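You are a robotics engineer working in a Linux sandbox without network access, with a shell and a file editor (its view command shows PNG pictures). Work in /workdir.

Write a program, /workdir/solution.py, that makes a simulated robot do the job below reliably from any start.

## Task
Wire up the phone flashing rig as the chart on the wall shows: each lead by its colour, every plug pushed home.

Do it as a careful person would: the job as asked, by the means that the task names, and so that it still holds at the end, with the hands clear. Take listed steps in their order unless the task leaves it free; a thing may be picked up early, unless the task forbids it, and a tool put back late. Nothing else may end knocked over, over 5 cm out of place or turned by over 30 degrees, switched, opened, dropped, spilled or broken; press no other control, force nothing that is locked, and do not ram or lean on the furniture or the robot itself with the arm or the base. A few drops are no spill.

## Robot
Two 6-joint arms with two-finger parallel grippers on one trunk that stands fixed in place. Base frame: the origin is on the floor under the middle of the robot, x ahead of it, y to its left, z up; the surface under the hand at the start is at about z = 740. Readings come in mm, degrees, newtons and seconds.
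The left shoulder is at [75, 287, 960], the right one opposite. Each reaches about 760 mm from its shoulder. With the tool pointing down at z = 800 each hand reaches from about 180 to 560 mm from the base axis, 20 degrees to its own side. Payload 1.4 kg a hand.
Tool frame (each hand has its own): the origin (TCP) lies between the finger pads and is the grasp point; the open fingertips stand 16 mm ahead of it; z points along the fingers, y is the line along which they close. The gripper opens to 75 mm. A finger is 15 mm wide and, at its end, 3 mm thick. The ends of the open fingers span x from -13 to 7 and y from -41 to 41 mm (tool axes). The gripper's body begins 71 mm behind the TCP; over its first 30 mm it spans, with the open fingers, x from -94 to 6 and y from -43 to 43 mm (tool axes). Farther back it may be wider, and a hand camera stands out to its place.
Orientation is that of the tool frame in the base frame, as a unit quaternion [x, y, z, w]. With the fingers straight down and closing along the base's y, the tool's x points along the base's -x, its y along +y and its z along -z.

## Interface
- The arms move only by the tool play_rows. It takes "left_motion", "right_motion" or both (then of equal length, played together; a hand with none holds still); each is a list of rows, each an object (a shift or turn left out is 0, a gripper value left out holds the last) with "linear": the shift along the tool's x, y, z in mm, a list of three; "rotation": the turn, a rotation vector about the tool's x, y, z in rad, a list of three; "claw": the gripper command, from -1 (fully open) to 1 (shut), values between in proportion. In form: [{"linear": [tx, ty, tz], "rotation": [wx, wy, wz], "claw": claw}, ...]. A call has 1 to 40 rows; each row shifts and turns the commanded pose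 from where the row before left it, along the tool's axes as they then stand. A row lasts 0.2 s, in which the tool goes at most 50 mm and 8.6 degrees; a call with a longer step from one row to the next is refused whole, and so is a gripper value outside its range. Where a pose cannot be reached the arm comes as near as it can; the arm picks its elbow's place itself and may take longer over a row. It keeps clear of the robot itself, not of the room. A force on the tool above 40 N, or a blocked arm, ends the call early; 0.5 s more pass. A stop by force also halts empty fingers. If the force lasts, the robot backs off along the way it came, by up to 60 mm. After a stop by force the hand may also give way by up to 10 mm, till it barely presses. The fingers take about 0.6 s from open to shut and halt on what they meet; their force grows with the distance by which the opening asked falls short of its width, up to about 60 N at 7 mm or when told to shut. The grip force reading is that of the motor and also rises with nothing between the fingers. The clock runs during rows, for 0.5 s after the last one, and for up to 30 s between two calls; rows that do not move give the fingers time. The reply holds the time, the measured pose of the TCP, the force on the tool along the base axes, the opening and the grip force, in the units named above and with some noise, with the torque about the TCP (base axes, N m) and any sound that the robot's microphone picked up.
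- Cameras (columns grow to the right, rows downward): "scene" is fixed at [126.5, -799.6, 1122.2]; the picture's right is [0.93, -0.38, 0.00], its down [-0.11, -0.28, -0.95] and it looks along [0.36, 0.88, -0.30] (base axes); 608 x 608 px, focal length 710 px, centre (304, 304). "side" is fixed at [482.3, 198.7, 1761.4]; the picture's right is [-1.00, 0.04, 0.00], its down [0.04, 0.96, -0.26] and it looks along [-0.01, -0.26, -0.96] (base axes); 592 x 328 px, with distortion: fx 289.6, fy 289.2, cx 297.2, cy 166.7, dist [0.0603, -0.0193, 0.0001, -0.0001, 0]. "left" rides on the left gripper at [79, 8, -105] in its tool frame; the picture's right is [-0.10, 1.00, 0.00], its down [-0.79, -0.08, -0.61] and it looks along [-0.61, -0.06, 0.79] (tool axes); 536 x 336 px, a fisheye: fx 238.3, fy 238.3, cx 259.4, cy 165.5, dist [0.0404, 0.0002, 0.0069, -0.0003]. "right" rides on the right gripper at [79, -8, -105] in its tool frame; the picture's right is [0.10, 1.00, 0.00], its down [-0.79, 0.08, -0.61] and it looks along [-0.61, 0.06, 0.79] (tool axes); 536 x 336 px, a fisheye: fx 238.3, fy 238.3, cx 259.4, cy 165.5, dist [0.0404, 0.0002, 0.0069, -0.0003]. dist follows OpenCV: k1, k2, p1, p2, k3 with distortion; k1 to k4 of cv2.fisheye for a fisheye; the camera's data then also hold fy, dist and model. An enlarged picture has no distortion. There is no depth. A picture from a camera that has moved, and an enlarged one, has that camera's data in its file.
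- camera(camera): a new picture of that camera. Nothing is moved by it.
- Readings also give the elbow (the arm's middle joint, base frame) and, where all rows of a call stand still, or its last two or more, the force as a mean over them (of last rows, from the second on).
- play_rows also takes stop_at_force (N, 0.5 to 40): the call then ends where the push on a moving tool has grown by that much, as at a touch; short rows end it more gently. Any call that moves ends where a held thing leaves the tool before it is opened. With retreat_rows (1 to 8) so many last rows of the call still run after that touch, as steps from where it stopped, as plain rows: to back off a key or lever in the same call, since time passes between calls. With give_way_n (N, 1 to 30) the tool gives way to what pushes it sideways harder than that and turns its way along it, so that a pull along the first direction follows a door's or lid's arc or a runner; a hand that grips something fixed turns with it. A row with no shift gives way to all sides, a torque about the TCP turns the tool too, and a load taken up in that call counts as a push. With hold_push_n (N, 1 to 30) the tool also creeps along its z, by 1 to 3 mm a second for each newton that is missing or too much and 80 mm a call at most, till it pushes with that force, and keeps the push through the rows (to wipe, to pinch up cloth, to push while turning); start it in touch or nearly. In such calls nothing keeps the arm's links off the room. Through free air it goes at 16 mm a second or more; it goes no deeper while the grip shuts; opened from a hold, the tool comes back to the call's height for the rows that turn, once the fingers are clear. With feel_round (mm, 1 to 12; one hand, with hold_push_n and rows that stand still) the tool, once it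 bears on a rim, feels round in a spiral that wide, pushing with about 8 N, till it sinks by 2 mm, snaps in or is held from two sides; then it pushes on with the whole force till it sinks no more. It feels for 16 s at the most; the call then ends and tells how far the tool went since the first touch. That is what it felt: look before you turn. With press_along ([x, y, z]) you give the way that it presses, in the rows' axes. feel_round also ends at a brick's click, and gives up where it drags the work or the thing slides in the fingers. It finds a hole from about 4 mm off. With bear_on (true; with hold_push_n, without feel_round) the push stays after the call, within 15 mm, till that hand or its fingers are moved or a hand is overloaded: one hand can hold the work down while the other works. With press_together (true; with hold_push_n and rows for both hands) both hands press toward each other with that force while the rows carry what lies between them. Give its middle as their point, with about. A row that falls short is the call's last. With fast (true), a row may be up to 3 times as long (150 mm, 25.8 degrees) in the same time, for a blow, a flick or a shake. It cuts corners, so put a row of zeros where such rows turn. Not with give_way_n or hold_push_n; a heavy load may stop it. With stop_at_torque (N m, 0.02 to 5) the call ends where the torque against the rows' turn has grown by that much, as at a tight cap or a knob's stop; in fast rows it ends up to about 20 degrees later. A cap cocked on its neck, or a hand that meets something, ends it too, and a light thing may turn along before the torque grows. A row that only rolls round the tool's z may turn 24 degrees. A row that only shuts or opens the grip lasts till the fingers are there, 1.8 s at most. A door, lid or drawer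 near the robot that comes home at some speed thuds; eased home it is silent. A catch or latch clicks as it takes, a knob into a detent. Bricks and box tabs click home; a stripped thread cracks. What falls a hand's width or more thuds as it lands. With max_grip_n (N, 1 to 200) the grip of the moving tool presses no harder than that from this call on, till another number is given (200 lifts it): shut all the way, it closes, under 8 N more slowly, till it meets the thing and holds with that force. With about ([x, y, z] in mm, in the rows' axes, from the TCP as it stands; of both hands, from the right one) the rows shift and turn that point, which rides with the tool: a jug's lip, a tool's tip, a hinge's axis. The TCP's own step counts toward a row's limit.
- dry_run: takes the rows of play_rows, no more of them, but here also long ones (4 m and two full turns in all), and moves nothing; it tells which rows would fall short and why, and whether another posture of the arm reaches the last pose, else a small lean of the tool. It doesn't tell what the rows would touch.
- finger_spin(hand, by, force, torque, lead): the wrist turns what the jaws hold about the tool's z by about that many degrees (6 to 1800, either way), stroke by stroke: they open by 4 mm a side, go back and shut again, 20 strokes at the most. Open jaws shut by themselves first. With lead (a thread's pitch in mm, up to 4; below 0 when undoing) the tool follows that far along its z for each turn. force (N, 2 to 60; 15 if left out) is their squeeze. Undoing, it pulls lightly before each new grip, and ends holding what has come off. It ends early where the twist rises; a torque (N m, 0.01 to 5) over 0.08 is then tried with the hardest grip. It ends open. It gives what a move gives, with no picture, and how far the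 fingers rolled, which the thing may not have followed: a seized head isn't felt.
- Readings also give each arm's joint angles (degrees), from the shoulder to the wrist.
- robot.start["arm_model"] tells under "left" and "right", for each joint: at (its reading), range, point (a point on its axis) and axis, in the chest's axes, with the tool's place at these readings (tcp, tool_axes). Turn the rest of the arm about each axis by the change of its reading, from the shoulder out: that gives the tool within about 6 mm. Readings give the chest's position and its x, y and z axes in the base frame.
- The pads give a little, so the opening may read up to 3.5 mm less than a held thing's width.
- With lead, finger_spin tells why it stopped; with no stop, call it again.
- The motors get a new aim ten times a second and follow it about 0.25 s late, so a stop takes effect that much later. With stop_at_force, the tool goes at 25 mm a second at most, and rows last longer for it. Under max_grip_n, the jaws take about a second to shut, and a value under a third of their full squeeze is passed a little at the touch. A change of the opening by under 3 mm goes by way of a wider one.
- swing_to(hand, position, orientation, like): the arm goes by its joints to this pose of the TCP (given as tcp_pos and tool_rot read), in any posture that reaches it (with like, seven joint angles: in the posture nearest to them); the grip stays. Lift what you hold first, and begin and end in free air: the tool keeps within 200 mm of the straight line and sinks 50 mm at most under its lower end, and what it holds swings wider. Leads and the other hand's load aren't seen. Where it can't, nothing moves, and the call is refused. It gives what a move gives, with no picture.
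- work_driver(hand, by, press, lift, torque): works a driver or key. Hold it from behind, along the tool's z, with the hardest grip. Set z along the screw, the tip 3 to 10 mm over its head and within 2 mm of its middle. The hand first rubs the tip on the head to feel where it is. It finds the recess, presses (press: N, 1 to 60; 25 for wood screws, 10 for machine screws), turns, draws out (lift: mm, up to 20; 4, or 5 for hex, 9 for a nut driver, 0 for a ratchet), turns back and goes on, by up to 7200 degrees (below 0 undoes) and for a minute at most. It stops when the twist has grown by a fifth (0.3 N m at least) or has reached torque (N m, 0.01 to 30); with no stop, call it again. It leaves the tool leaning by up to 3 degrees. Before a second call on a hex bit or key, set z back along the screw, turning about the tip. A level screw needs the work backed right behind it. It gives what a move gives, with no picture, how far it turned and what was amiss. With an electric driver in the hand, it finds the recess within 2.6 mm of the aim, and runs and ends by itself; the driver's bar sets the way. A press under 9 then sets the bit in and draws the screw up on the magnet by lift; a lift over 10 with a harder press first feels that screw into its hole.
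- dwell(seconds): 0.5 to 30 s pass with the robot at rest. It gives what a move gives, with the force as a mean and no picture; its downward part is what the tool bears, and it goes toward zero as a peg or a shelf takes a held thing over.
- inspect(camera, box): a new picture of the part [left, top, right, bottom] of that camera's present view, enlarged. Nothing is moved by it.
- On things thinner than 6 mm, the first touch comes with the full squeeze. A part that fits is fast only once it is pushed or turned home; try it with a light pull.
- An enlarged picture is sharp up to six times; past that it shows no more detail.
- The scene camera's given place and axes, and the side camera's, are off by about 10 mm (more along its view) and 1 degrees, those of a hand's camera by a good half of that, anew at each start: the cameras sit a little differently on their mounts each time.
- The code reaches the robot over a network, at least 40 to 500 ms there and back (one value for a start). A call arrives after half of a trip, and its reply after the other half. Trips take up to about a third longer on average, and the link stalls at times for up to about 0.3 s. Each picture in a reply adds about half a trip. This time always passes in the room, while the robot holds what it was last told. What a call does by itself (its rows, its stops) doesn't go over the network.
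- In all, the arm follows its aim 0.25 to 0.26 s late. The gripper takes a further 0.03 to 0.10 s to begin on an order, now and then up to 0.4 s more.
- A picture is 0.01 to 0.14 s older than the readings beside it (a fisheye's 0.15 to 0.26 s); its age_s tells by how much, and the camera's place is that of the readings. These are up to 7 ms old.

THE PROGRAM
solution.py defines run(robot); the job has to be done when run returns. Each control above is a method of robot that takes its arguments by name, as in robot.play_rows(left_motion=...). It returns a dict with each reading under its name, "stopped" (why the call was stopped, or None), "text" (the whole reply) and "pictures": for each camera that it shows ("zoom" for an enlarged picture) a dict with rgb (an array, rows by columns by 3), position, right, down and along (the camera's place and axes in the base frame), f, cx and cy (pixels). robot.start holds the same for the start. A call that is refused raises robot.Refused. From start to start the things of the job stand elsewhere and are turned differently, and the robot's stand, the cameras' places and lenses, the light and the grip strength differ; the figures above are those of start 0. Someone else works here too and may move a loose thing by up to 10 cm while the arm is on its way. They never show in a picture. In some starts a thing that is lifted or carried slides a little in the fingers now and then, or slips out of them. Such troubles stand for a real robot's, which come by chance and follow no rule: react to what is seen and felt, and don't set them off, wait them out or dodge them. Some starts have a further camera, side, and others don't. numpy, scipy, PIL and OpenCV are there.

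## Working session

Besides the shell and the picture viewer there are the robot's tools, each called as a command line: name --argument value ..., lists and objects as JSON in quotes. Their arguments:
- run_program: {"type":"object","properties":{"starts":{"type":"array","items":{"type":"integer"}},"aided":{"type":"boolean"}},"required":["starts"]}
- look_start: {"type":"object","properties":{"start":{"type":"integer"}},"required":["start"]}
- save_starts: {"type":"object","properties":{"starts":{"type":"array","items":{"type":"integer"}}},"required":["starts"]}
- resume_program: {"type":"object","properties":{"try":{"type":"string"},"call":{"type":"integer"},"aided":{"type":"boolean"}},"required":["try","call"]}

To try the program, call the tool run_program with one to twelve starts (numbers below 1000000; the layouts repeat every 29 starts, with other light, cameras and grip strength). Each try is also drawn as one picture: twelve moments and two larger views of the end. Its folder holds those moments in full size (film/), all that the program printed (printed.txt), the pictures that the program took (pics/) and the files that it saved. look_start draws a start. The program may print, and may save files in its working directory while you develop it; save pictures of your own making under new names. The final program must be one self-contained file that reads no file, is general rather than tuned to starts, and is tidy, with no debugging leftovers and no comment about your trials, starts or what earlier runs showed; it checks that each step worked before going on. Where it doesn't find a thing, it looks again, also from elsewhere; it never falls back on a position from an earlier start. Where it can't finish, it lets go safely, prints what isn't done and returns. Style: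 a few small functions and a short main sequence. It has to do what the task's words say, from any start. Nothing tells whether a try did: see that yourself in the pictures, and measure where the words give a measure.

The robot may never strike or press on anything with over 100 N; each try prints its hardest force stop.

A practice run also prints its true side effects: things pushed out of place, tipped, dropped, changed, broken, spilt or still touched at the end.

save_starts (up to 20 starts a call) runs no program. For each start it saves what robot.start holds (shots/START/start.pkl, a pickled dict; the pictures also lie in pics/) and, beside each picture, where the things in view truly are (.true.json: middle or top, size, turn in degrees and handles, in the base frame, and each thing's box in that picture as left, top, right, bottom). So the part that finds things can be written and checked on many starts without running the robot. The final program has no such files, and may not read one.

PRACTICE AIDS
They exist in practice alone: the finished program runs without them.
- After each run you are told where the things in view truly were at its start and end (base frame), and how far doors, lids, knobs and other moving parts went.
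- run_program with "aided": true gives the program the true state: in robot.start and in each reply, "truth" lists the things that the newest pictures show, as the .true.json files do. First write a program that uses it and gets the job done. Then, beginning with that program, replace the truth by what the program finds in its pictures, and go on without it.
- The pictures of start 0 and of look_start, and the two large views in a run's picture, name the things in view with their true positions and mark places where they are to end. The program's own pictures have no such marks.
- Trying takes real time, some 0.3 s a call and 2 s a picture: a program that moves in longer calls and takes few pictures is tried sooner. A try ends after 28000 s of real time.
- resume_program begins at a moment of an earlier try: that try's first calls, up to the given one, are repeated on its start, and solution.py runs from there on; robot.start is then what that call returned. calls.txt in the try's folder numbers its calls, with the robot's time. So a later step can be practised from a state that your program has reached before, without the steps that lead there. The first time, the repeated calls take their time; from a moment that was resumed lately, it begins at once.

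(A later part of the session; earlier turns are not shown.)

```bash
cd /workdir && wc -l src/* && cat src/a_head.py src/b_hand.py
```

```text
  106 src/a_head.py
   28 src/atlas.txt
  140 src/b_hand.py
  101 src/c_face.py
  108 src/d_calib.py
  191 src/e_plug.py
  108 src/f_plan.py
   62 src/g_find.py
  119 src/h_take.py
  190 src/i_insert.py
   53 src/x_main.py
   68 src/y_log.py
 1274 total
"""Wire up the phone flashing rig: calibrate on the boxes, then fetch each plug and push it home by sight and feel."""
import base64
import lzma
from collections import namedtuple
from itertools import islice, product

import cv2
import numpy as np
from scipy.spatial.transform import Rotation

TABLE = 740.0
CLEAR = 890.0  # a tool at this height passes over the boxes
Box = namedtuple('Box', 'width depth height ink')
BOXES = {'meter': Box(120, 120, 95, -1), 'supply': Box(140, 140, 110, -1),
         'cradle': Box(130, 140, 72, 1), 'flasher': Box(130, 120, 85, 1)}

# The print on the four front panels, 2 px a mm: 0 bare, 1 ink, 2 glass or trim.
PANELS = dict(zip(BOXES, np.frombuffer(lzma.decompress(base64.b64decode('''
@ATLAS@
''')), np.uint8).reshape(4, 184, 280)))


class Trouble(Exception):
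    """A step did not work out."""


# ---------------------------------------------------------------- geometry

def pose(place=(0, 0, 0), turn=(0, 0, 0)):
    """The 4x4 pose at a place, turned by a rotation vector in degrees."""
    matrix = np.eye(4)
    matrix[:3, :3] = cv2.Rodrigues(np.radians(np.asarray(turn, float)))[0]
    matrix[:3, 3] = place
    return matrix


def twist(matrix):
    """A pose as six numbers: its place and its rotation vector in degrees."""
    return np.r_[matrix[:3, 3], Rotation.from_matrix(matrix[:3, :3]).as_rotvec(degrees=True)]


def nudge(six):
    return pose(six[:3], six[3:6])


def inverse(matrix):
    return np.linalg.inv(matrix)


def apply(matrix, points):
    return np.asarray(points, float) @ matrix[:3, :3].T + matrix[:3, 3]


def shifted(matrix, by):
    return pose(by) @ matrix


def distance(one, other, axes=3):
    return np.linalg.norm(one[:axes, 3] - other[:axes, 3])


def heading(matrix):
    return np.degrees(np.arctan2(matrix[1, 0], matrix[0, 0]))


def upright(x, y, yaw, z=TABLE):
    return pose((x, y, z), (0, 0, yaw))


def aimed(place, yaw, tilt, lean=0):
    """The tool pointing down, tilted forward along the heading yaw and leaning to the side."""
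    return pose(place, (0, 0, yaw)) @ pose(turn=(lean, 0, 0)) @ pose(turn=(0, 180 - tilt, 0))


def settle(misses, values, doubts, rounds=12):
    """Robust least squares. The misses come in units of their expected size; the values lie near 0, within their doubts."""
    values, prior = np.array(values, float), np.diag(1 / np.asarray(doubts, float))
    for turn in range(rounds):
        miss = misses(values)
        slopes = np.transpose([(misses(values + step) - miss) / 1e-3 for step in np.eye(len(values)) * 1e-3])
        scale = max(1.5, 2 * np.median(np.abs(miss)) * (turn < rounds / 2))
        weights = 1 / np.sqrt(1 + (miss / scale) ** 2)
        values -= np.linalg.lstsq(np.r_[slopes * weights[:, None], prior], np.r_[miss * weights, prior @ values], rcond=None)[0]
    return values, misses(values)


class Picture:
    """A picture with the pose of its camera."""

    def __init__(self, data, place):
        self.data, self.rgb, self.pose = data, data['rgb'], place

    def project(self, points):
        local, data = apply(inverse(self.pose), points), self.data
        if data.get('model') == 'fisheye':
            radius = np.hypot(local[..., 0], local[..., 1]) + 1e-9
            angle = np.arctan2(radius, local[..., 2])
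            scale = angle * np.polyval([*data['dist'][::-1], 1], angle ** 2) / radius
        else:
            scale = 1 / np.maximum(local[..., 2], 1)
        return local[..., :2] * scale[..., None] * data['f'] + (data['cx'], data['cy'])

    def sample(self, points):
        """The colours seen at a grid of points in space."""
        return cv2.remap(self.rgb, self.project(points).astype(np.float32), None, cv2.INTER_LINEAR)


# ---------------------------------------------------------------- the arms

def rows_for(motion, step):
    """The rows for a straight motion given in the tool's frame, at so many mm a row."""
    shift, turn = np.split(twist(motion), 2)
    count = int(np.clip(np.ceil(max(np.linalg.norm(shift) / step, np.linalg.norm(turn) / 7)), 1, 38))
    return [{'linear': (shift @ pose(turn=turn * i / count)[:3, :3] / count).tolist(),
             'rotation': np.radians(turn / count).tolist()} for i in range(count)]


class Hand:
    """One arm with its camera. Its poses are the readings corrected by the calibration."""
    JOINTS = [0, 1, 3, 4, 5, 6]
    STIFFNESS = np.array([80, 80, 80, 10, 10, 10])  # N m a radian

    def __init__(self, robot, side):
        self.robot, self.side, self.reply = robot, side, robot.start
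        self.sign = 1 if side == 'left' else -1
        model, chest = robot.start['arm_model'][side], np.array(robot.start['chest position'])
        self.zero, self.limits, self.axes, self.pivots = (
            np.array(model[key], float)[self.JOINTS] for key in ('at', 'range', 'axis', 'point'))
        self.pivots += chest
        self.axes /= np.linalg.norm(self.axes, axis=1)[:, None]
        self.flange = pose(chest + model['tcp'], Rotation.from_matrix(np.transpose(model['tool_axes'])).as_rotvec(True))
        data = robot.start['pictures'][side]
        self.lens = data
        self.nominal_mount = inverse(self.read_pose()) @ self.given_camera(data)
        self.mount, self.offsets = self.nominal_mount, np.zeros(6)

    def reading(self, name):
        return self.reply[f'{self.side}_{name}']

    def joints(self):
        return np.array(self.reading('joint angles'))[self.JOINTS]

    def read_pose(self):
        return pose(self.reading('tcp_pos'), Rotation.from_quat(self.reading('tool_rot')).as_rotvec(True))

    @staticmethod
    def given_camera(data):
        axes = np.transpose([data['right'], data['down'], data['along']])
        return pose(data['position'], Rotation.from_matrix(axes).as_rotvec(True))

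    def forward(self, joints):
        """The tool's pose at these joint angles, and how it moves per degree of each."""
        chain, lines = np.eye(4), []
        for axis, pivot, angle in zip(self.axes, self.pivots, joints - self.zero):
            lines.append((chain[:3, :3] @ axis, apply(chain, pivot)))
            turn = pose(turn=axis * angle)
            turn[:3, 3] = pivot - turn[:3, :3] @ pivot
            chain = chain @ turn
        tool = chain @ self.flange
        axes, pivots = np.transpose(lines, (1, 0, 2))
        return tool, np.c_[np.radians(np.cross(axes, tool[:3, 3] - pivots)), axes].T

    def solve(self, goal):
        """The joint readings that bring the tool to the goal, and the degrees left to the nearest joint limit."""
        joints = np.array([0, 30, 90, 40, 90, 0.0])
        for _ in range(40):
            tool, jacobian = self.forward(joints + self.offsets)
            error = np.r_[goal[:3, 3] - tool[:3, 3], twist(goal @ inverse(tool))[3:]]
            if np.abs(error).max() < 0.01:
                return joints, min((joints - self.limits[:, 0]).min(), (self.limits[:, 1] - joints).min())
            step = np.linalg.lstsq(jacobian, error, rcond=None)[0]
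            joints = joints + step * min(1, 20 / np.abs(step).max())
        return joints, -90

    def correction(self, joints, offsets):
        return self.forward(joints + offsets)[0] @ inverse(self.forward(joints)[0])

    def pose(self):
        return self.correction(self.joints(), self.offsets) @ self.read_pose()

    def play(self, rows, **options):
        self.reply = self.robot.play_rows(**{f'{self.side}_motion': rows}, **options)
        return self.reply['stopped']

    def heard(self, sound):
        return sound in str(self.reply.get('heard'))

    def rows_to(self, goal, step):
        end = inverse(self.correction(self.solve(goal)[0], self.offsets)) @ goal
        return rows_for(inverse(self.read_pose()) @ end, step)

    def move(self, goal, within=10.0, step=30.0, tries=5):
        """Go straight to the goal, and take up what the soft joints leave over. One stop may be the joints' own friction."""
        for _ in range(tries):
            if self.play(self.rows_to(goal, step) + [{}]) and self.play(self.rows_to(goal, step / 3) + [{}]):
                raise Trouble(f"the {self.side} hand was stopped: {self.reply['stopped']}")
            miss = twist(inverse(goal) @ self.pose())
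            if max(np.linalg.norm(miss[:3]), np.linalg.norm(miss[3:])) < within:
                return
            if np.linalg.norm(self.reading('force')) > 22:
                raise Trouble(f'the {self.side} hand is held back')

    def travel(self, goal, within=10.0):
        """Go to the goal by way of a height that clears the boxes."""
        for place in (self.pose(), goal):
            if place[2, 3] < CLEAR - 15:
                self.move(shifted(place, (0, 0, CLEAR - place[2, 3])), tries=1)
        self.move(goal, within)

    def exert(self, force, point):
        """Push with this force at this point and stay in place: the command shifts by what the soft joints will give."""
        tool, jacobian = self.forward(self.joints())
        torque = np.cross(point - self.pose()[:3, 3], force) / 1000 + self.reading('torque')
        missing = np.r_[np.degrees(force + self.reading('force')) / 1000, torque]
        bent = self.forward(self.joints() + np.degrees(jacobian.T @ missing / self.STIFFNESS))[0]
        self.play(rows_for(inverse(tool) @ bent, 6) + [{}] * 2)

    def margin(self, *goals):
        """The degrees by which the joints stay within their limits, and short of a stretched elbow, at these goals."""
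        return min(min(margin, joints[2] - 20) for joints, margin in map(self.solve, goals))

    def grip(self, gap):
        self.play([{'claw': float(1 - gap / 37.5)}, {}, {}])

    def picture(self, data):
        picture = Picture(data, self.pose() @ self.mount)
        picture.joints, picture.tool = self.joints(), self.read_pose()
        return picture

    def look(self):
        return self.picture(self.robot.camera(camera=self.side)['pictures'][self.side])

    def box_round(self, points):
        """A square of the camera's view that takes in these points."""
        pixels = self.picture(self.lens).project(points)
        size = np.array(self.lens['rgb'].shape[1::-1])
        half = np.clip(np.ptp(pixels, axis=0).max() / 2, 40, size.min() / 2 - 1)
        middle = np.clip((pixels.min(0) + pixels.max(0)) / 2, half, size - half)
        return np.r_[middle - half, middle + half]

    def zoom(self, points):
        return self.picture(self.enlarge(self.box_round(points)))

    def enlarge(self, box):
        return self.robot.inspect(camera=self.side, box=[int(edge) for edge in box])['pictures']['zoom']
```

```bash
cd /workdir && cat src/f_plan.py src/g_find.py src/h_take.py
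```

```text
# ---------------------------------------------------------------- planning
# The wall chart, in the order of work: a lead that is plugged in at both ends hangs over the table as a loop,
# so the plugs that would lie under a loop come before it. A socket's gap is what shows between it and a plug that is home.
Socket = namedtuple('Socket', 'label colour kind box y z gap')
CHART = (Socket('meter OUT', 'orange', BARREL, 'meter', -33, 35.5, 0.4),
         Socket('meter IN', 'red', BARREL, 'meter', 33, 35.5, 0.4),
         Socket('supply DC', 'red', BARREL, 'supply', 37, 35.5, 0.4),
         Socket('cradle BATTERY', 'orange', BARREL, 'cradle', 36.7, 25.5, 0.4),
         Socket('flasher POWER', 'white', USB_C, 'flasher', 35, 35.5, 1.2),
         Socket('flasher DATA', 'green', USB_A, 'flasher', -35, 35.5, 1.2),
         Socket('cradle PHONE', 'green', USB_C, 'cradle', -23.8, 63.3, 1.9),
         Socket('supply USB', 'white', USB_A, 'supply', -37, 35.5, 1.5))
HOISTS = {'flasher POWER': 1050, 'flasher DATA': 1105}  # heights that draw these leads' far ends clear of the loops
Solid = namedtuple('Solid', 'place corners')
STAND = Solid(upright(0, 0, 0), block(-200, 165, 400, 0, 125))
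Grasp = namedtuple('Grasp', 'tilt skew lean flipped')


def gripper(gap):
    """Points on the outside of the gripper, its wrist and its camera, in the tool's frame."""
    sections = ((16, -7, 3), (5, -18, 5), (-6, -29, 7), (-28, -51, 16), (-55, -94, 27), (-71, -94, 27))
    fingers = [(x, side * (gap / 2 + thick), z) for z, far, thick in sections for x in np.linspace(6, far, 4) for side in (-1, 1)]
    return np.array(fingers + list(product((6, -44, -94), (-45, 0, 45), (-72, -101, -180)))
                    + list(product((72, 102), (-22, 0, 22), (-103, -135))))


def clearance(points, solids):
    """How far these points stay from the nearest solid."""
    gaps = []
    for place, corners in solids:
        local = apply(inverse(place), points)
        gaps.append(np.maximum(corners.min(0) - local, local - corners.max(0)).max(1).min())
    return min(gaps)


def hold(kind, grasp):
    """The tool's pose in the frame of a plug that lies on the table: its lower fingertip just reaches the table."""
    tilt, skew, lean, flipped = grasp
    back = 14 + 6 * tilt / 45 * (-1 if flipped else 1)
    rise = (kind.width / 2 + 3) * abs(np.sin(np.radians(lean))) - kind.height / 2
    return aimed((-back, 0, rise), skew + 180 * flipped, tilt, lean) @ pose((-min(6, tilt / 2), 0, -16))


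def opening(kind, grasp):
    return kind.width + 9 + 0.4 * abs(grasp.skew)


GRASPS = sorted((Grasp(*values) for values in product((45, 38, 25, 10, 0), (0, 10, -10, 20, -20), (0, 12, -12, 24, -24), (0, 1))
                 if not (values[3] and values[0] > 10)),
                key=lambda grasp: 3 * (45 - grasp.tilt) + abs(grasp.skew) + abs(grasp.lean) ** 2 / 6 + 30 * grasp.flipped)
PLUGGING_GRASPS = [grasp for grasp in GRASPS if grasp.tilt >= 38 and abs(grasp.lean) < 20]


def partner(socket):
    """The socket for the other end of the same lead."""
    return next(other for other in CHART if other.colour == socket.colour and other != socket)


class Rig:
    """What is known of the bench."""

    def __init__(self, hands, boxes):
        self.hands, self.boxes, self.hints = hands, boxes, {colour: [] for colour in COLOURS}
        self.filled = {}  # the sockets that have a plug, and whether it is known to be home

    def place(self, socket):
        return self.boxes[socket.box] @ pose((0, socket.y, socket.z))

    def outward(self, socket):
        """1 if the socket lies to the left of its partner, else -1."""
        return np.sign(self.place(socket)[1, 3] - self.place(partner(socket))[1, 3])

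    def solids(self, margin=0):
        boxes = [Solid(self.boxes[name], block(-margin, box.depth + margin, box.width / 2 + margin, 0, box.height + margin))
                 for name, box in BOXES.items()]
        return boxes + [Solid(self.place(socket), block(-45 - margin, 0, 9 + margin, -6 - margin, 6 + margin))
                        for socket in self.filled]

    def hoists(self, socket):
        """Where the socket's plug is hoisted to on its way, if at all."""
        wanted = socket.label in HOISTS and partner(socket) not in self.filled
        return [upright(360, self.place(socket)[1, 3] - 90, -20, HOISTS[socket.label])] if wanted else []

    def pluggers(self, socket):
        """The hands that can put a plug into this socket, the one on its side first."""
        places = [self.place(socket) @ pose((-back, 0, 0)) for back in (-10, 70)] + self.hoists(socket)
        goals = [place @ hold(socket.kind, GRASPS[0]) for place in places]
        near, far = sorted(self.hands, key=lambda hand: -hand.sign * self.place(socket)[1, 3])
        return [near, far] if far.margin(*goals) > 15 else [near]

    def grasps(self, hands, kind, plug, choices, room=7):
        """The ways in which these hands can take the plug, the best first."""
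        solids = self.solids() + [STAND]
        for grasp in choices:
            goal = plug @ hold(kind, grasp)
            if clearance(apply(goal, gripper(opening(kind, grasp))), solids) > room:
                margins = [hand.margin(goal, shifted(goal, (0, 0, CLEAR - goal[2, 3]))) for hand in hands]
                if max(margins) > room - 1:
                    yield hands[np.argmax(np.minimum(margins, 20))], grasp

    def call(self, hand):
        """Clear the other hand away for this one."""
        for other in self.hands:
            if other is not hand and other.pose()[1, 3] * other.sign < 380:
                rest(other)
        return hand


# ---------------------------------------------------------------- finding a plug on the table
LOOKOUTS = list(product((430, 300), (380, 190, 0, -190, -380)))


def look_down(rig, socket, x, y):
    """Look at the table from above this place, and note the plugs that lie there."""
    goal = aimed((np.clip(x, 270, 440), np.clip(y, -420, 420), 930), 0, 0)
    able = [hand for hand in rig.pluggers(socket) if hand.margin(goal) > 15] or rig.hands
    hand = rig.call(max(able, key=lambda hand: hand.sign * y))
    hand.travel(goal)
    if hand.reading('finger_gap') < 70:
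        hand.grip(75)
    picture = hand.look()
    plan, seen = Plan(picture, rig.solids(6), (400, picture.pose[1, 3]), (220, 220)), {}
    for colour in COLOURS:
        seen[colour] = [plug for plug in plan.plugs(colour, BARREL if colour in ('red', 'orange') else USB_C) if plug[0, 3] > 228]
        rig.hints[colour] = seen[colour] + [hint for hint in rig.hints[colour] if not plan.shows(hint)
                                            and all(distance(hint, plug) > 50 for plug in seen[colour])]
    log('over', hand, picture, seen)
    return hand, plan, seen[socket.colour]


def flat(plug):
    return upright(plug[0, 3], plug[1, 3], heading(plug), plug[2, 3])


def examine(rig, hand, socket, rough):
    """Look closely at a plug: its pose if it fits the socket, else None."""
    picture = hand.zoom(around(rough, 45))
    plan, fits = Plan(picture, rig.solids(3), rough[:, 3], (70, 70)), []
    kinds = {end.kind for end in (socket, partner(socket)) if end not in rig.filled}
    for kind in kinds:
        for plug in plan.plugs(socket.colour, kind):
            if distance(plug, rough) < 40:
                plug, share = fit_plug([picture], socket.colour, kind, plug, (4, 4, 2, 2, 2, 8), slack=0.6 if len(kinds) == 1 else 0.1)
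                fits.append((share, kind, plug))
    share, kind, plug = max(fits, key=lambda fit: fit[0], default=(0, None, None))
    log('examine', hand, picture, socket, plug)
    note('examine', hand.side, [(round(float(f[0]), 2), f[1].width) for f in fits], None if plug is None else twist(plug))
    return flat(plug) if share > 0.4 and kind == socket.kind else None


def find_plug(rig, socket):
    """A loose plug for the socket and the plan round it: looked for where one was last seen, then all over the table.
    Of two like plugs the socket gets the one on its own side, so that the lead is not wound round the others."""
    own, far = rig.place(socket)[1, 3], rig.place(partner(socket))[1, 3]
    side, choosy = rig.outward(socket), socket.kind == BARREL and partner(socket) not in rig.filled

    def likely(plugs):
        return [plug for plug in sorted(plugs, key=lambda plug: -side * plug[1, 3])
                if not choosy or side * (plug[1, 3] - (own + far) / 2) > -60]
    lookouts, tried = sorted(LOOKOUTS, key=lambda spot: abs(spot[1] - own - 150 * side) - spot[0] / 10), []
    while lookouts:
        hints = [hint for hint in likely(rig.hints[socket.colour]) if all(distance(hint, other) > 30 for other in tried)]
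        tried += hints[:1]
        hand, plan, seen = look_down(rig, socket, *(hints[0][:2, 3] if hints else lookouts.pop(0)))
        for rough in likely(seen):
            plug = examine(rig, hand, socket, rough) if distance(rough, hand.pose(), 2) < 170 else None
            if plug is not None:
                return plug, plan
    raise Trouble('its plug was not found')


# ---------------------------------------------------------------- taking a plug

def squared(held):
    """A plug's pose in the tool's frame once the shutting fingers have centred it and turned it square to them."""
    along, across = held[:3, 0] * (1, 0, 1), (0, np.sign(held[1, 1]), 0)
    along /= np.linalg.norm(along)
    return np.r_[np.c_[along, across, np.cross(along, across), apply(held, (-17, 0, 0)) * (1, 0, 1) + 17 * along], [[0, 0, 0, 1]]]


def holds(hand, kind):
    return -3.6 < hand.reading('finger_gap') - kind.width < 0.5


def crowded(plan, colour, kind, place):
    """Whether another lead lies where the fingers would come down."""
    return plan.clutter(COLOURS - {colour}, place, -28, -8, kind.width / 2 + 10) > 25


def overhung(rig, plan, colour, kind, place):
    """Whether a lead that is plugged in hangs where the fingers could catch it and drag its box."""
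    colours = {socket.colour for socket in rig.filled} - {colour}
    return any(plan.clutter(colours, place, -38, 0, kind.width / 2 + 8, height) > 25 for height in (0, 15, 30))


def sight_plug(rig, hand, socket, plug, tool):
    """Come down over the plug, and see from two heights where it lies."""
    hand.travel(shifted(plug @ tool, (0, 0, 70)), 5)
    high = hand.zoom(around(plug, 40))
    log('high', hand, high, socket, plug)
    seen = Plan(high, rig.solids(), plug[:, 3], (70, 70)).plugs(socket.colour, socket.kind)
    seen, guess, found = [other for other in seen if distance(other, plug) < 25], plug, None
    if seen:
        found, eye = apply(inverse(plug), [seen[0][:3, 3], high.pose[:3, 3]])
        guess = plug @ pose(found - (found - eye) * np.clip(found[0], -14, 6) / (found - eye)[0])
    hand.move(shifted(guess @ tool, (0, 0, 24)), 2)
    low = hand.zoom(around(guess, 24))
    log('low', hand, low, socket, guess)
    fitted, share = fit_plug([high, low], socket.colour, socket.kind, guess, (2.5, 6, 5, 3, 3, 4), (5, 3, 2, 1))
    note('found', found, 'guess', twist(guess)[:3], 'fit', twist(fitted), share)
    if share < 0.35 and not seen:
        raise Trouble('the plug no longer shows where it lay')
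    return flat(fitted) if share >= 0.35 else plug


def pinch(hand, goal, gap):
    """Lower the fingertips onto the table, and shut them toward this gap."""
    hand.move(shifted(goal, (0, 0, 14)), 1.2)
    for height in (7, 1, -4):
        hand.move(shifted(goal, (0, 0, height)), tries=1)
    note('down', twist(inverse(goal) @ hand.pose()), hand.reading('force'))
    log('down', hand, hand.zoom(apply(hand.pose(), block(-30, 30, 30, 10, 10))))
    hand.grip(gap)
    note('gap', hand.reading('finger_gap'), hand.reading('force'))


def let_go(hand):
    hand.grip(min(75, hand.reading('finger_gap') + 14))
    hand.move(shifted(hand.pose(), (0, 0, 50)), step=10, tries=1)


def set_down(hand, goal):
    hand.move(shifted(goal, (0, 0, 22)), 4, 15, 3)
    hand.move(shifted(goal, (0, 0, 10)), tries=1)
    hand.move(goal, 3, tries=2)
    let_go(hand)


def free_spots(rig, socket, plug, plan):
    """Bare places on the table from which the plug is easy to take, the nearest first."""
    anchor, hands, steps = rig.place(partner(socket)), rig.pluggers(socket), range(-120, 121, 20)
    for x, y, turn in sorted(product(steps, steps, (0, 25, -25, 50, -50)), key=np.linalg.norm):
        spot = shifted(plug, (x, y, 0)) @ pose(turn=(0, 0, turn))
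        if (np.hypot(x, y) > 25 and spot[0, 3] > 260 and plan.shows(spot)
                and rig.boxes['flasher'][1, 3] - 90 < spot[1, 3] < rig.boxes['meter'][1, 3] + 150
                and (partner(socket) not in rig.filled or distance(spot, anchor) < max(400, distance(plug, anchor)))
                and clearance(around(spot, 20), rig.solids()) > 25 and plan.clutter(COLOURS - {socket.colour}, spot, -45, 10, 26, 15) < 10
                and any(rig.grasps(hands, socket.kind, spot, PLUGGING_GRASPS[:3], 15))):
            yield spot


def relay(rig, socket, plug, plan, skip):
    """Move an awkwardly lying plug to a free spot, held by its body or its lead. So many holds are skipped."""
    rear = upright(*apply(plug, (-socket.kind.length, 0, 0))[:2], heading(plug), TABLE + LEAD.height / 2)
    places = [(socket.kind, plug)] + [(LEAD, place) for place in plan.follow(socket.colour, rear, 12)]
    places = [item for item in places if not overhung(rig, plan, socket.colour, *item)]
    places = [item for item in places if not crowded(plan, socket.colour, *item)] or places
    spots = list(islice(free_spots(rig, socket, plug, plan), 12))
    for kind, place in places[skip:] + places[:skip]:
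        for (hand, grasp), spot in product(islice(rig.grasps(rig.hands, kind, place, GRASPS, 12), 3), spots):
            start = place @ hold(kind, grasp)
            end = spot @ inverse(plug) @ start
            if hand.margin(end) > 8 and clearance(apply(end, gripper(30)), rig.solids() + [STAND]) > 12:
                note('relay', hand.side, kind.width, twist(inverse(plug) @ place), grasp, 'to', twist(spot))
                rig.call(hand).grip(opening(kind, grasp) + 6)
                hand.travel(shifted(start, (0, 0, 40)), 4)
                pinch(hand, start, kind.width - 2.5)
                hand.move(shifted(hand.pose(), (0, 0, 20)), step=8, tries=1)
                set_down(hand, end)
                rig.hints[socket.colour].append(spot)
                return True
    note('no relay', len(places), len(spots))
    return False


def reach_plug(rig, socket, failures):
    """The plug for this socket with a hand and a grasp for it. One that lies awkwardly is moved first."""
    for relays in range(3):
        plug, plan = find_plug(rig, socket)
        way = next(rig.grasps(rig.pluggers(socket), socket.kind, plug, PLUGGING_GRASPS), None)
        awkward = (way is None or overhung(rig, plan, socket.colour, socket.kind, plug)
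                   or not relays and failures + crowded(plan, socket.colour, socket.kind, plug) >= 2)
        note('way', way and (way[0].side, tuple(way[1])), 'clutter', plan.clutter(COLOURS - {socket.colour}, plug, -28, -8, socket.kind.width / 2 + 7), 'over', overhung(rig, plan, socket.colour, socket.kind, plug))
        if not (awkward and relay(rig, socket, plug, plan, 2 * (relays + max(failures - 1, 0)))):
            break
    if way is None or awkward and relays:
        raise Trouble('its plug lies out of reach')
    return plug, *way
```

```bash
cd /workdir && cat src/i_insert.py src/x_main.py src/y_log.py
```

```text
# ---------------------------------------------------------------- plugging in

def resight(rig, hand, name, reaches):
    """Update a box's pose from a new picture of its panel; tells whether the panel showed."""
    picture = hand.zoom(panel_outline(name, rig.boxes[name], 5))
    place = fit_panel(picture, name, rig.boxes[name], 2, reaches)
    log('panel', hand, picture, name, place)
    note('panel', None if place is None else twist(inverse(rig.boxes[name]) @ place), getattr(picture, 'note', 0))
    if place is not None:
        rig.boxes[name] = place
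    return place is not None


def track_box(rig, hand, name):
    """Make sure from a safe height where the box stands, as someone may have moved it."""
    if not resight(rig, hand, name, (12, 4, 2)):
        rough = find_panel(hand.look(), name, level(rig.boxes[name]), 110)
        place = None if rough is None else sight_box(hand, name, level(rough), 36)
        note('refound', None if place is None else twist(inverse(rig.boxes[name]) @ place))
        if place is None:
            raise Trouble(f'the {name} cannot be seen')
        rig.boxes[name] = level(place)


def before(rig, socket, held, gap, rise=0):
    """The tool's pose with the held plug's tip at this gap from the socket, aimed a little upward as the wrist gives under a push."""
    return rig.place(socket) @ pose((-gap, 0, rise), (0, -2.5, 0)) @ pose((-socket.kind.tip, 0, 0)) @ inverse(held)


def state(what, rig, hand, socket, held):
    note(what, twist(inverse(rig.place(socket)) @ hand.pose() @ held), hand.reading('force'), hand.reading('torque'), hand.reading('finger_gap'))


def carry(rig, hand, socket, held):
    """Take the held plug to above its socket. It may be hoisted on the way: that draws the lead's other end
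    out from under the leads that are already plugged in, which it would otherwise hook."""
    hand.move(shifted(hand.pose(), (0, 0, 60)), step=10, tries=1)
    state('lifted', rig, hand, socket, held)
    log('lifted', hand, hand.look())
    inward = (before(rig, socket, held, 120) - hand.pose())[:2, 3]
    way = [shifted(hand.pose(), (*inward * min(1, 60 / np.linalg.norm(inward)), CLEAR - hand.pose()[2, 3]))]
    way += [place @ inverse(held) for place in rig.hoists(socket)]
    goal = before(rig, socket, held, 45)
    for place in way + [shifted(goal, (0, 0, CLEAR - goal[2, 3]))]:
        hand.move(place, step=12, tries=2)
        state('way', rig, hand, socket, held)
        if not holds(hand, socket.kind):
            raise Trouble('the plug slipped')
    log('above', hand, hand.look())


def check_hold(rig, hand, socket, held):
    """The plug's pose in the tool's frame, as the camera now shows it."""
    pictures, tip = [], np.array([socket.kind.tip, 0, 0])
    box = hand.box_round(around(hand.pose() @ held, 20))
    for rise in (16, -5):
        hand.move(before(rig, socket, held, 30, rise), 4)
        if not holds(hand, socket.kind):
            raise Trouble('the plug slipped')
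        pictures.append(Picture(hand.enlarge(box), hand.mount))
        log('held', hand, hand.picture(pictures[-1].data), tuple(socket.kind), held)
    seen, score = fit_held(pictures, socket.kind, held)
    change = inverse(held) @ seen
    note('held', twist(change), score)
    if score > 0.4:
        held = held @ (change if abs(twist(change)[4]) > 6 else pose(apply(change, tip) - tip))
    if not 32 < np.degrees(np.arcsin(held[2, 0])) < 62:
        raise Trouble('the plug has turned in the fingers')
    return held


def press(rig, hand, socket, forces):
    """Push the held plug along its socket with one force after another till it snaps in, and let up; tells whether it snapped."""
    place, start, snapped = rig.place(socket), hand.pose(), False
    for force in forces:
        hand.exert(force * place[:3, 0], place[:3, 3])
        snapped = hand.heard('snap')
        note('press', force, snapped, twist(inverse(start) @ hand.pose()), hand.reading('force'), hand.reading('torque'))
        if snapped or distance(start, hand.pose()) > 12:
            break
    for _ in range(4):
        if np.linalg.norm(hand.reading('force')) > 3.5:
            hand.exert(np.zeros(3), place[:3, 3])
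            note('let up', twist(inverse(start) @ hand.pose()), hand.reading('force'), hand.reading('torque'))
    return snapped


def release(rig, hand, socket):
    hand.grip(socket.kind.width + 12)
    hand.move(shifted(hand.pose(), rig.place(socket)[:3, :3] @ (-15, 0, 50)), step=15, tries=1)


def insert(rig, hand, socket, held):
    """Line the held plug up with its socket, feel it in and push it home; tells whether it was heard to snap in."""
    track_box(rig, hand, socket.box)
    hand.travel(before(rig, socket, held, 40, 16), 6)
    for rise in (0.9, 0.3):
        held = check_hold(rig, hand, socket, held)
        sighted = resight(rig, hand, socket.box, (8, 3, 1))
        hand.move(before(rig, socket, held, 18, rise), tries=1)
        hand.move(before(rig, socket, held, 10, rise), 1, tries=2)
        if not (resight(rig, hand, socket.box, (3, 1)) or sighted):
            raise Trouble('the socket cannot be seen')
        for gap, tries in ((7, 1), (5, 1), (3, 1), (2, 3)):
            hand.move(before(rig, socket, held, gap, rise), 1.2, tries=tries)
        note(f'[cp{CALLS[0]}]'); state('near', rig, hand, socket, held)
        way = rig.place(socket)[:3, 0] @ hand.pose()[:3, :3]
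        sank = 'sank' in str(hand.play([{}] * 5, hold_push_n=12, feel_round=3, press_along=way.tolist()))
        note('felt', hand.reading('force'), hand.reply.get('heard'), str(hand.reply['stopped'])[30:70], [line[-20:] for line in hand.reply['text'].splitlines() if 'first touch' in line])
        snapped = hand.heard('snap') or press(rig, hand, socket, (10, 16, 20, 24) if sank else (10,))
        state('after', rig, hand, socket, held)
        if snapped or sank:
            release(rig, hand, socket)
            return snapped
        log('failed', hand, hand.zoom(around(hand.pose() @ held, 25)), socket, held)
        hand.move(shifted(hand.pose(), -20 * rig.place(socket)[:3, 0]), step=8, tries=1)
    raise Trouble('the plug would not go in')


def connect(rig, socket, failures):
    """Fetch the socket's plug and plug it in; if that fails, lay it back on the table."""
    plug, hand, grasp = reach_plug(rig, socket, failures)
    tool = hold(socket.kind, grasp)
    rig.call(hand).grip(opening(socket.kind, grasp))
    source = sight_plug(rig, hand, socket, plug, tool) @ tool
    pinch(hand, source, 0)
    if not holds(hand, socket.kind):
        let_go(hand)
        raise Trouble('the fingers did not shut on the plug as they should')
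    try:
        carry(rig, hand, socket, squared(inverse(tool)))
        rig.filled[socket] = insert(rig, hand, socket, squared(inverse(tool)))
    except Trouble as trouble:
        note('trouble in insert', trouble, hand.reading('finger_gap'), hand.reading('force'))
        log('trouble', hand, hand.look())
        if hand.reading('finger_gap') > 1:
            hand.travel(shifted(source, (0, 0, 40)))
            set_down(hand, source)
        raise


def seen_seated(rig, hand, socket):
    """The pose of the plug in the socket's frame, as seen from two sides, or None if none shows there."""
    pictures = []
    for yaw in (25, -25, 0):
        if len(pictures) < 2:
            hand.travel(rig.place(socket) @ aimed((-35, 0, 75), yaw, 35), 6)
            if hand.reading('finger_gap') < 70:
                hand.grip(75)
            track_box(rig, hand, socket.box)
            if resight(rig, hand, socket.box, (2, 1)):
                picture = hand.zoom(around(rig.place(socket), 24))
                log('seat', hand, picture, socket, rig.place(socket))
                pictures.append(Picture(picture.data, inverse(rig.place(socket)) @ picture.pose))
    if not pictures:
        raise Trouble('the socket cannot be seen')
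    plug, share = fit_plug(pictures, socket.colour, socket.kind, pose(), (12, 6, 6, 40, 20, 20), (8, 4, 2, 1, 1), 0.8)
    note('seat', socket.label, twist(plug), share, 'proud', -plug[0, 3] - socket.gap)
    return plug if share > 0.35 else None


def reseat(rig, hand, socket, proud):
    """Grip a plug that stands out of its socket by so many mm, and push it home."""
    goal = rig.place(socket) @ pose((-proud - socket.gap, 0, 0)) @ hold(socket.kind, GRASPS[0])
    hand.grip(socket.kind.width + 14)
    hand.move(shifted(goal, (0, 0, 25)), 2)
    hand.move(shifted(goal, (0, 0, 8)), tries=1)
    hand.move(goal, 1.5, tries=3)
    hand.grip(0)
    note('reseat', proud, hand.reading('finger_gap'))
    if holds(hand, socket.kind):
        press(rig, hand, socket, (10, 16, 20, 24) if proud > 2.5 else (10, 16))
    release(rig, hand, socket)


def secure(rig, socket):
    """Look whether the socket's plug is there and home, and push it again if it stands out; tells whether it was left alone."""
    hand = rig.call(rig.pluggers(socket)[0])
    for pushes in range(3):
        plug = seen_seated(rig, hand, socket)
        if plug is None:
            del rig.filled[socket]
            return False
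        proud = -plug[0, 3] - socket.gap
        rig.filled[socket] = proud < 0.8 + 0.4 * pushes
        if rig.filled[socket] or pushes == 2:
            return not pushes
        reseat(rig, hand, socket, proud)


# ---------------------------------------------------------------- the job

def free_hands(hands):
    """Open both hands and take them clear of the work."""
    for hand in hands:
        for step in (lambda: hand.grip(min(75, hand.reading('finger_gap') + 14)), lambda: rest(hand)):
            try:
                step()
            except Trouble as trouble:
                print(trouble)


def attempt(rig, step, socket, *more):
    """Do a step at a socket; if it goes wrong, let go and tell so."""
    note('=====', socket.label if step is connect else 'check ' + socket.label, rig.hands[0].robot.clock())
    try:
        step(rig, socket, *more)
        return True
    except Trouble as trouble:
        note('TROUBLE', trouble)
        free_hands(rig.hands)
        return False


def wire(rig):
    """Fill the sockets, look them all over, and do again what is amiss."""
    failures = dict.fromkeys(CHART, 0)
    for _ in range(3):
        for socket, _ in product(CHART, range(3)):
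            if socket not in rig.filled and not attempt(rig, connect, socket, failures[socket]):
                failures[socket] += 1
        for socket in sorted(rig.filled, key=lambda socket: rig.place(socket)[1, 3]):
            attempt(rig, secure, socket)
        if all(map(rig.filled.get, CHART)):
            return


def run(robot):
    robot = Counted(robot)
    hands, rig = (Hand(robot, 'left'), Hand(robot, 'right')), None
    try:
        rig = Rig(hands, survey(hands))
        wire(rig)
    except (Trouble, robot.Refused, TimeoutError) as trouble:
        print(f'Stopped: {trouble}')
    finally:
        robot.limit = 1e9
        dump(robot, cal=[(h.mount, h.offsets) for h in hands])
    free_hands(hands)
    missing = [f'{socket.colour} lead to {socket.label}' for socket in CHART if rig is None or not rig.filled.get(socket)]
    print(f'Not done: {", ".join(missing)}.' if missing else 'All four leads are plugged in as the chart shows.')


import time
T0 = time.time()
LOG = []
CALLS = [0]


class Counted:
    def __init__(self, robot):
        self.robot, self.start, self.Refused, self.t, self.limit = robot, robot.start, robot.Refused, 0, 1400

    def clock(self):
        import time
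        return f't={self.t} real={time.time() - T0:.0f} cpu={time.process_time():.0f}'

    def __getattr__(self, name):
        def call(**options):
            CALLS[0] += 1
            if self.t > self.limit: raise TimeoutError('dev time limit')
            reply = getattr(self.robot, name)(**options)
            self.t = reply.get('t', self.t)
            if reply.get('stopped') and 'sank' not in reply['stopped']: note('STOP', CALLS[0], reply['stopped'][:110])
            if reply.get('heard') and 'feel_round' not in options: note('HEARD', CALLS[0], reply['heard'])
            return reply
        return call


def log(tag, hand, picture, *more):
    more = tuple(m.label if isinstance(m, Socket) else m for m in more)
    LOG.append(dict(tag=tag, side=hand.side, data=dict(picture.data, rgb=cv2.imencode('.jpg', picture.rgb[..., ::-1], [cv2.IMWRITE_JPEG_QUALITY, 98, cv2.IMWRITE_JPEG_SAMPLING_FACTOR, cv2.IMWRITE_JPEG_SAMPLING_FACTOR_444])[1]), pose=picture.pose, joints=picture.joints, tool=picture.tool, call=CALLS[0], truth=hand.reply.get('truth'),
                    true=hand.pose(), gap=hand.reading('finger_gap'), more=more, note=getattr(picture, 'note', None), score=getattr(picture, 'score', None)))
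    if tag not in ('tips', 'sight', 'panel', 'over'): note(f'[{len(LOG) - 1} {tag}]')


def checkpoint(rig, **more):
    import pickle
    if 'socket' in more: more['socket'] = more['socket'][0]
    pickle.dump(dict(cal=[(h.mount, h.offsets) for h in rig.hands], boxes=rig.boxes,
                     filled={s.label: v for s, v in rig.filled.items()}, hints=rig.hints, **more), open(f'cp{CALLS[0]}.pkl', 'wb'))
    note(f'[cp{CALLS[0]}]')


def restore(robot, run, call):
    import pickle
    D = pickle.load(open(f'/workdir/runs/{run}/cp{call}.pkl', 'rb'))
    robot = Counted(robot)
    robot.start, CALLS[0] = pickle.load(open(f'/workdir/runs/{run}/log.pkl', 'rb'))['start'], call
    hands = Hand(robot, 'left'), Hand(robot, 'right')
    reply = robot.dwell(seconds=.5)
    for h, (m, o) in zip(hands, D['cal']):
        h.mount, h.offsets, h.reply = m, o, reply
    rig = Rig(hands, D['boxes'])
    rig.filled, rig.hints = {s: D['filled'][s.label] for s in CHART if s.label in D['filled']}, D['hints']
    if 'socket' in D: D['socket'] = [s for s in CHART if s.label == D['socket']][0]
    if 'hand' in D: D['hand'] = hands[D['hand'] == 'right']
    return rig, D


def dump(robot, **more):
    import pickle
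    pickle.dump(dict(log=LOG, start=robot.start, **more), open('log.pkl', 'wb'))


def note(*what):
    with np.printoptions(precision=1, suppress=True, linewidth=220), open('notes.txt', 'a') as file:
        print(*[round(float(w), 2) if isinstance(w, (float, np.floating)) else w for w in what], file=file, end=' ' if str(what[0])[0] == '[' and len(what) == 1 and isinstance(what[0], str) else '\n')
```

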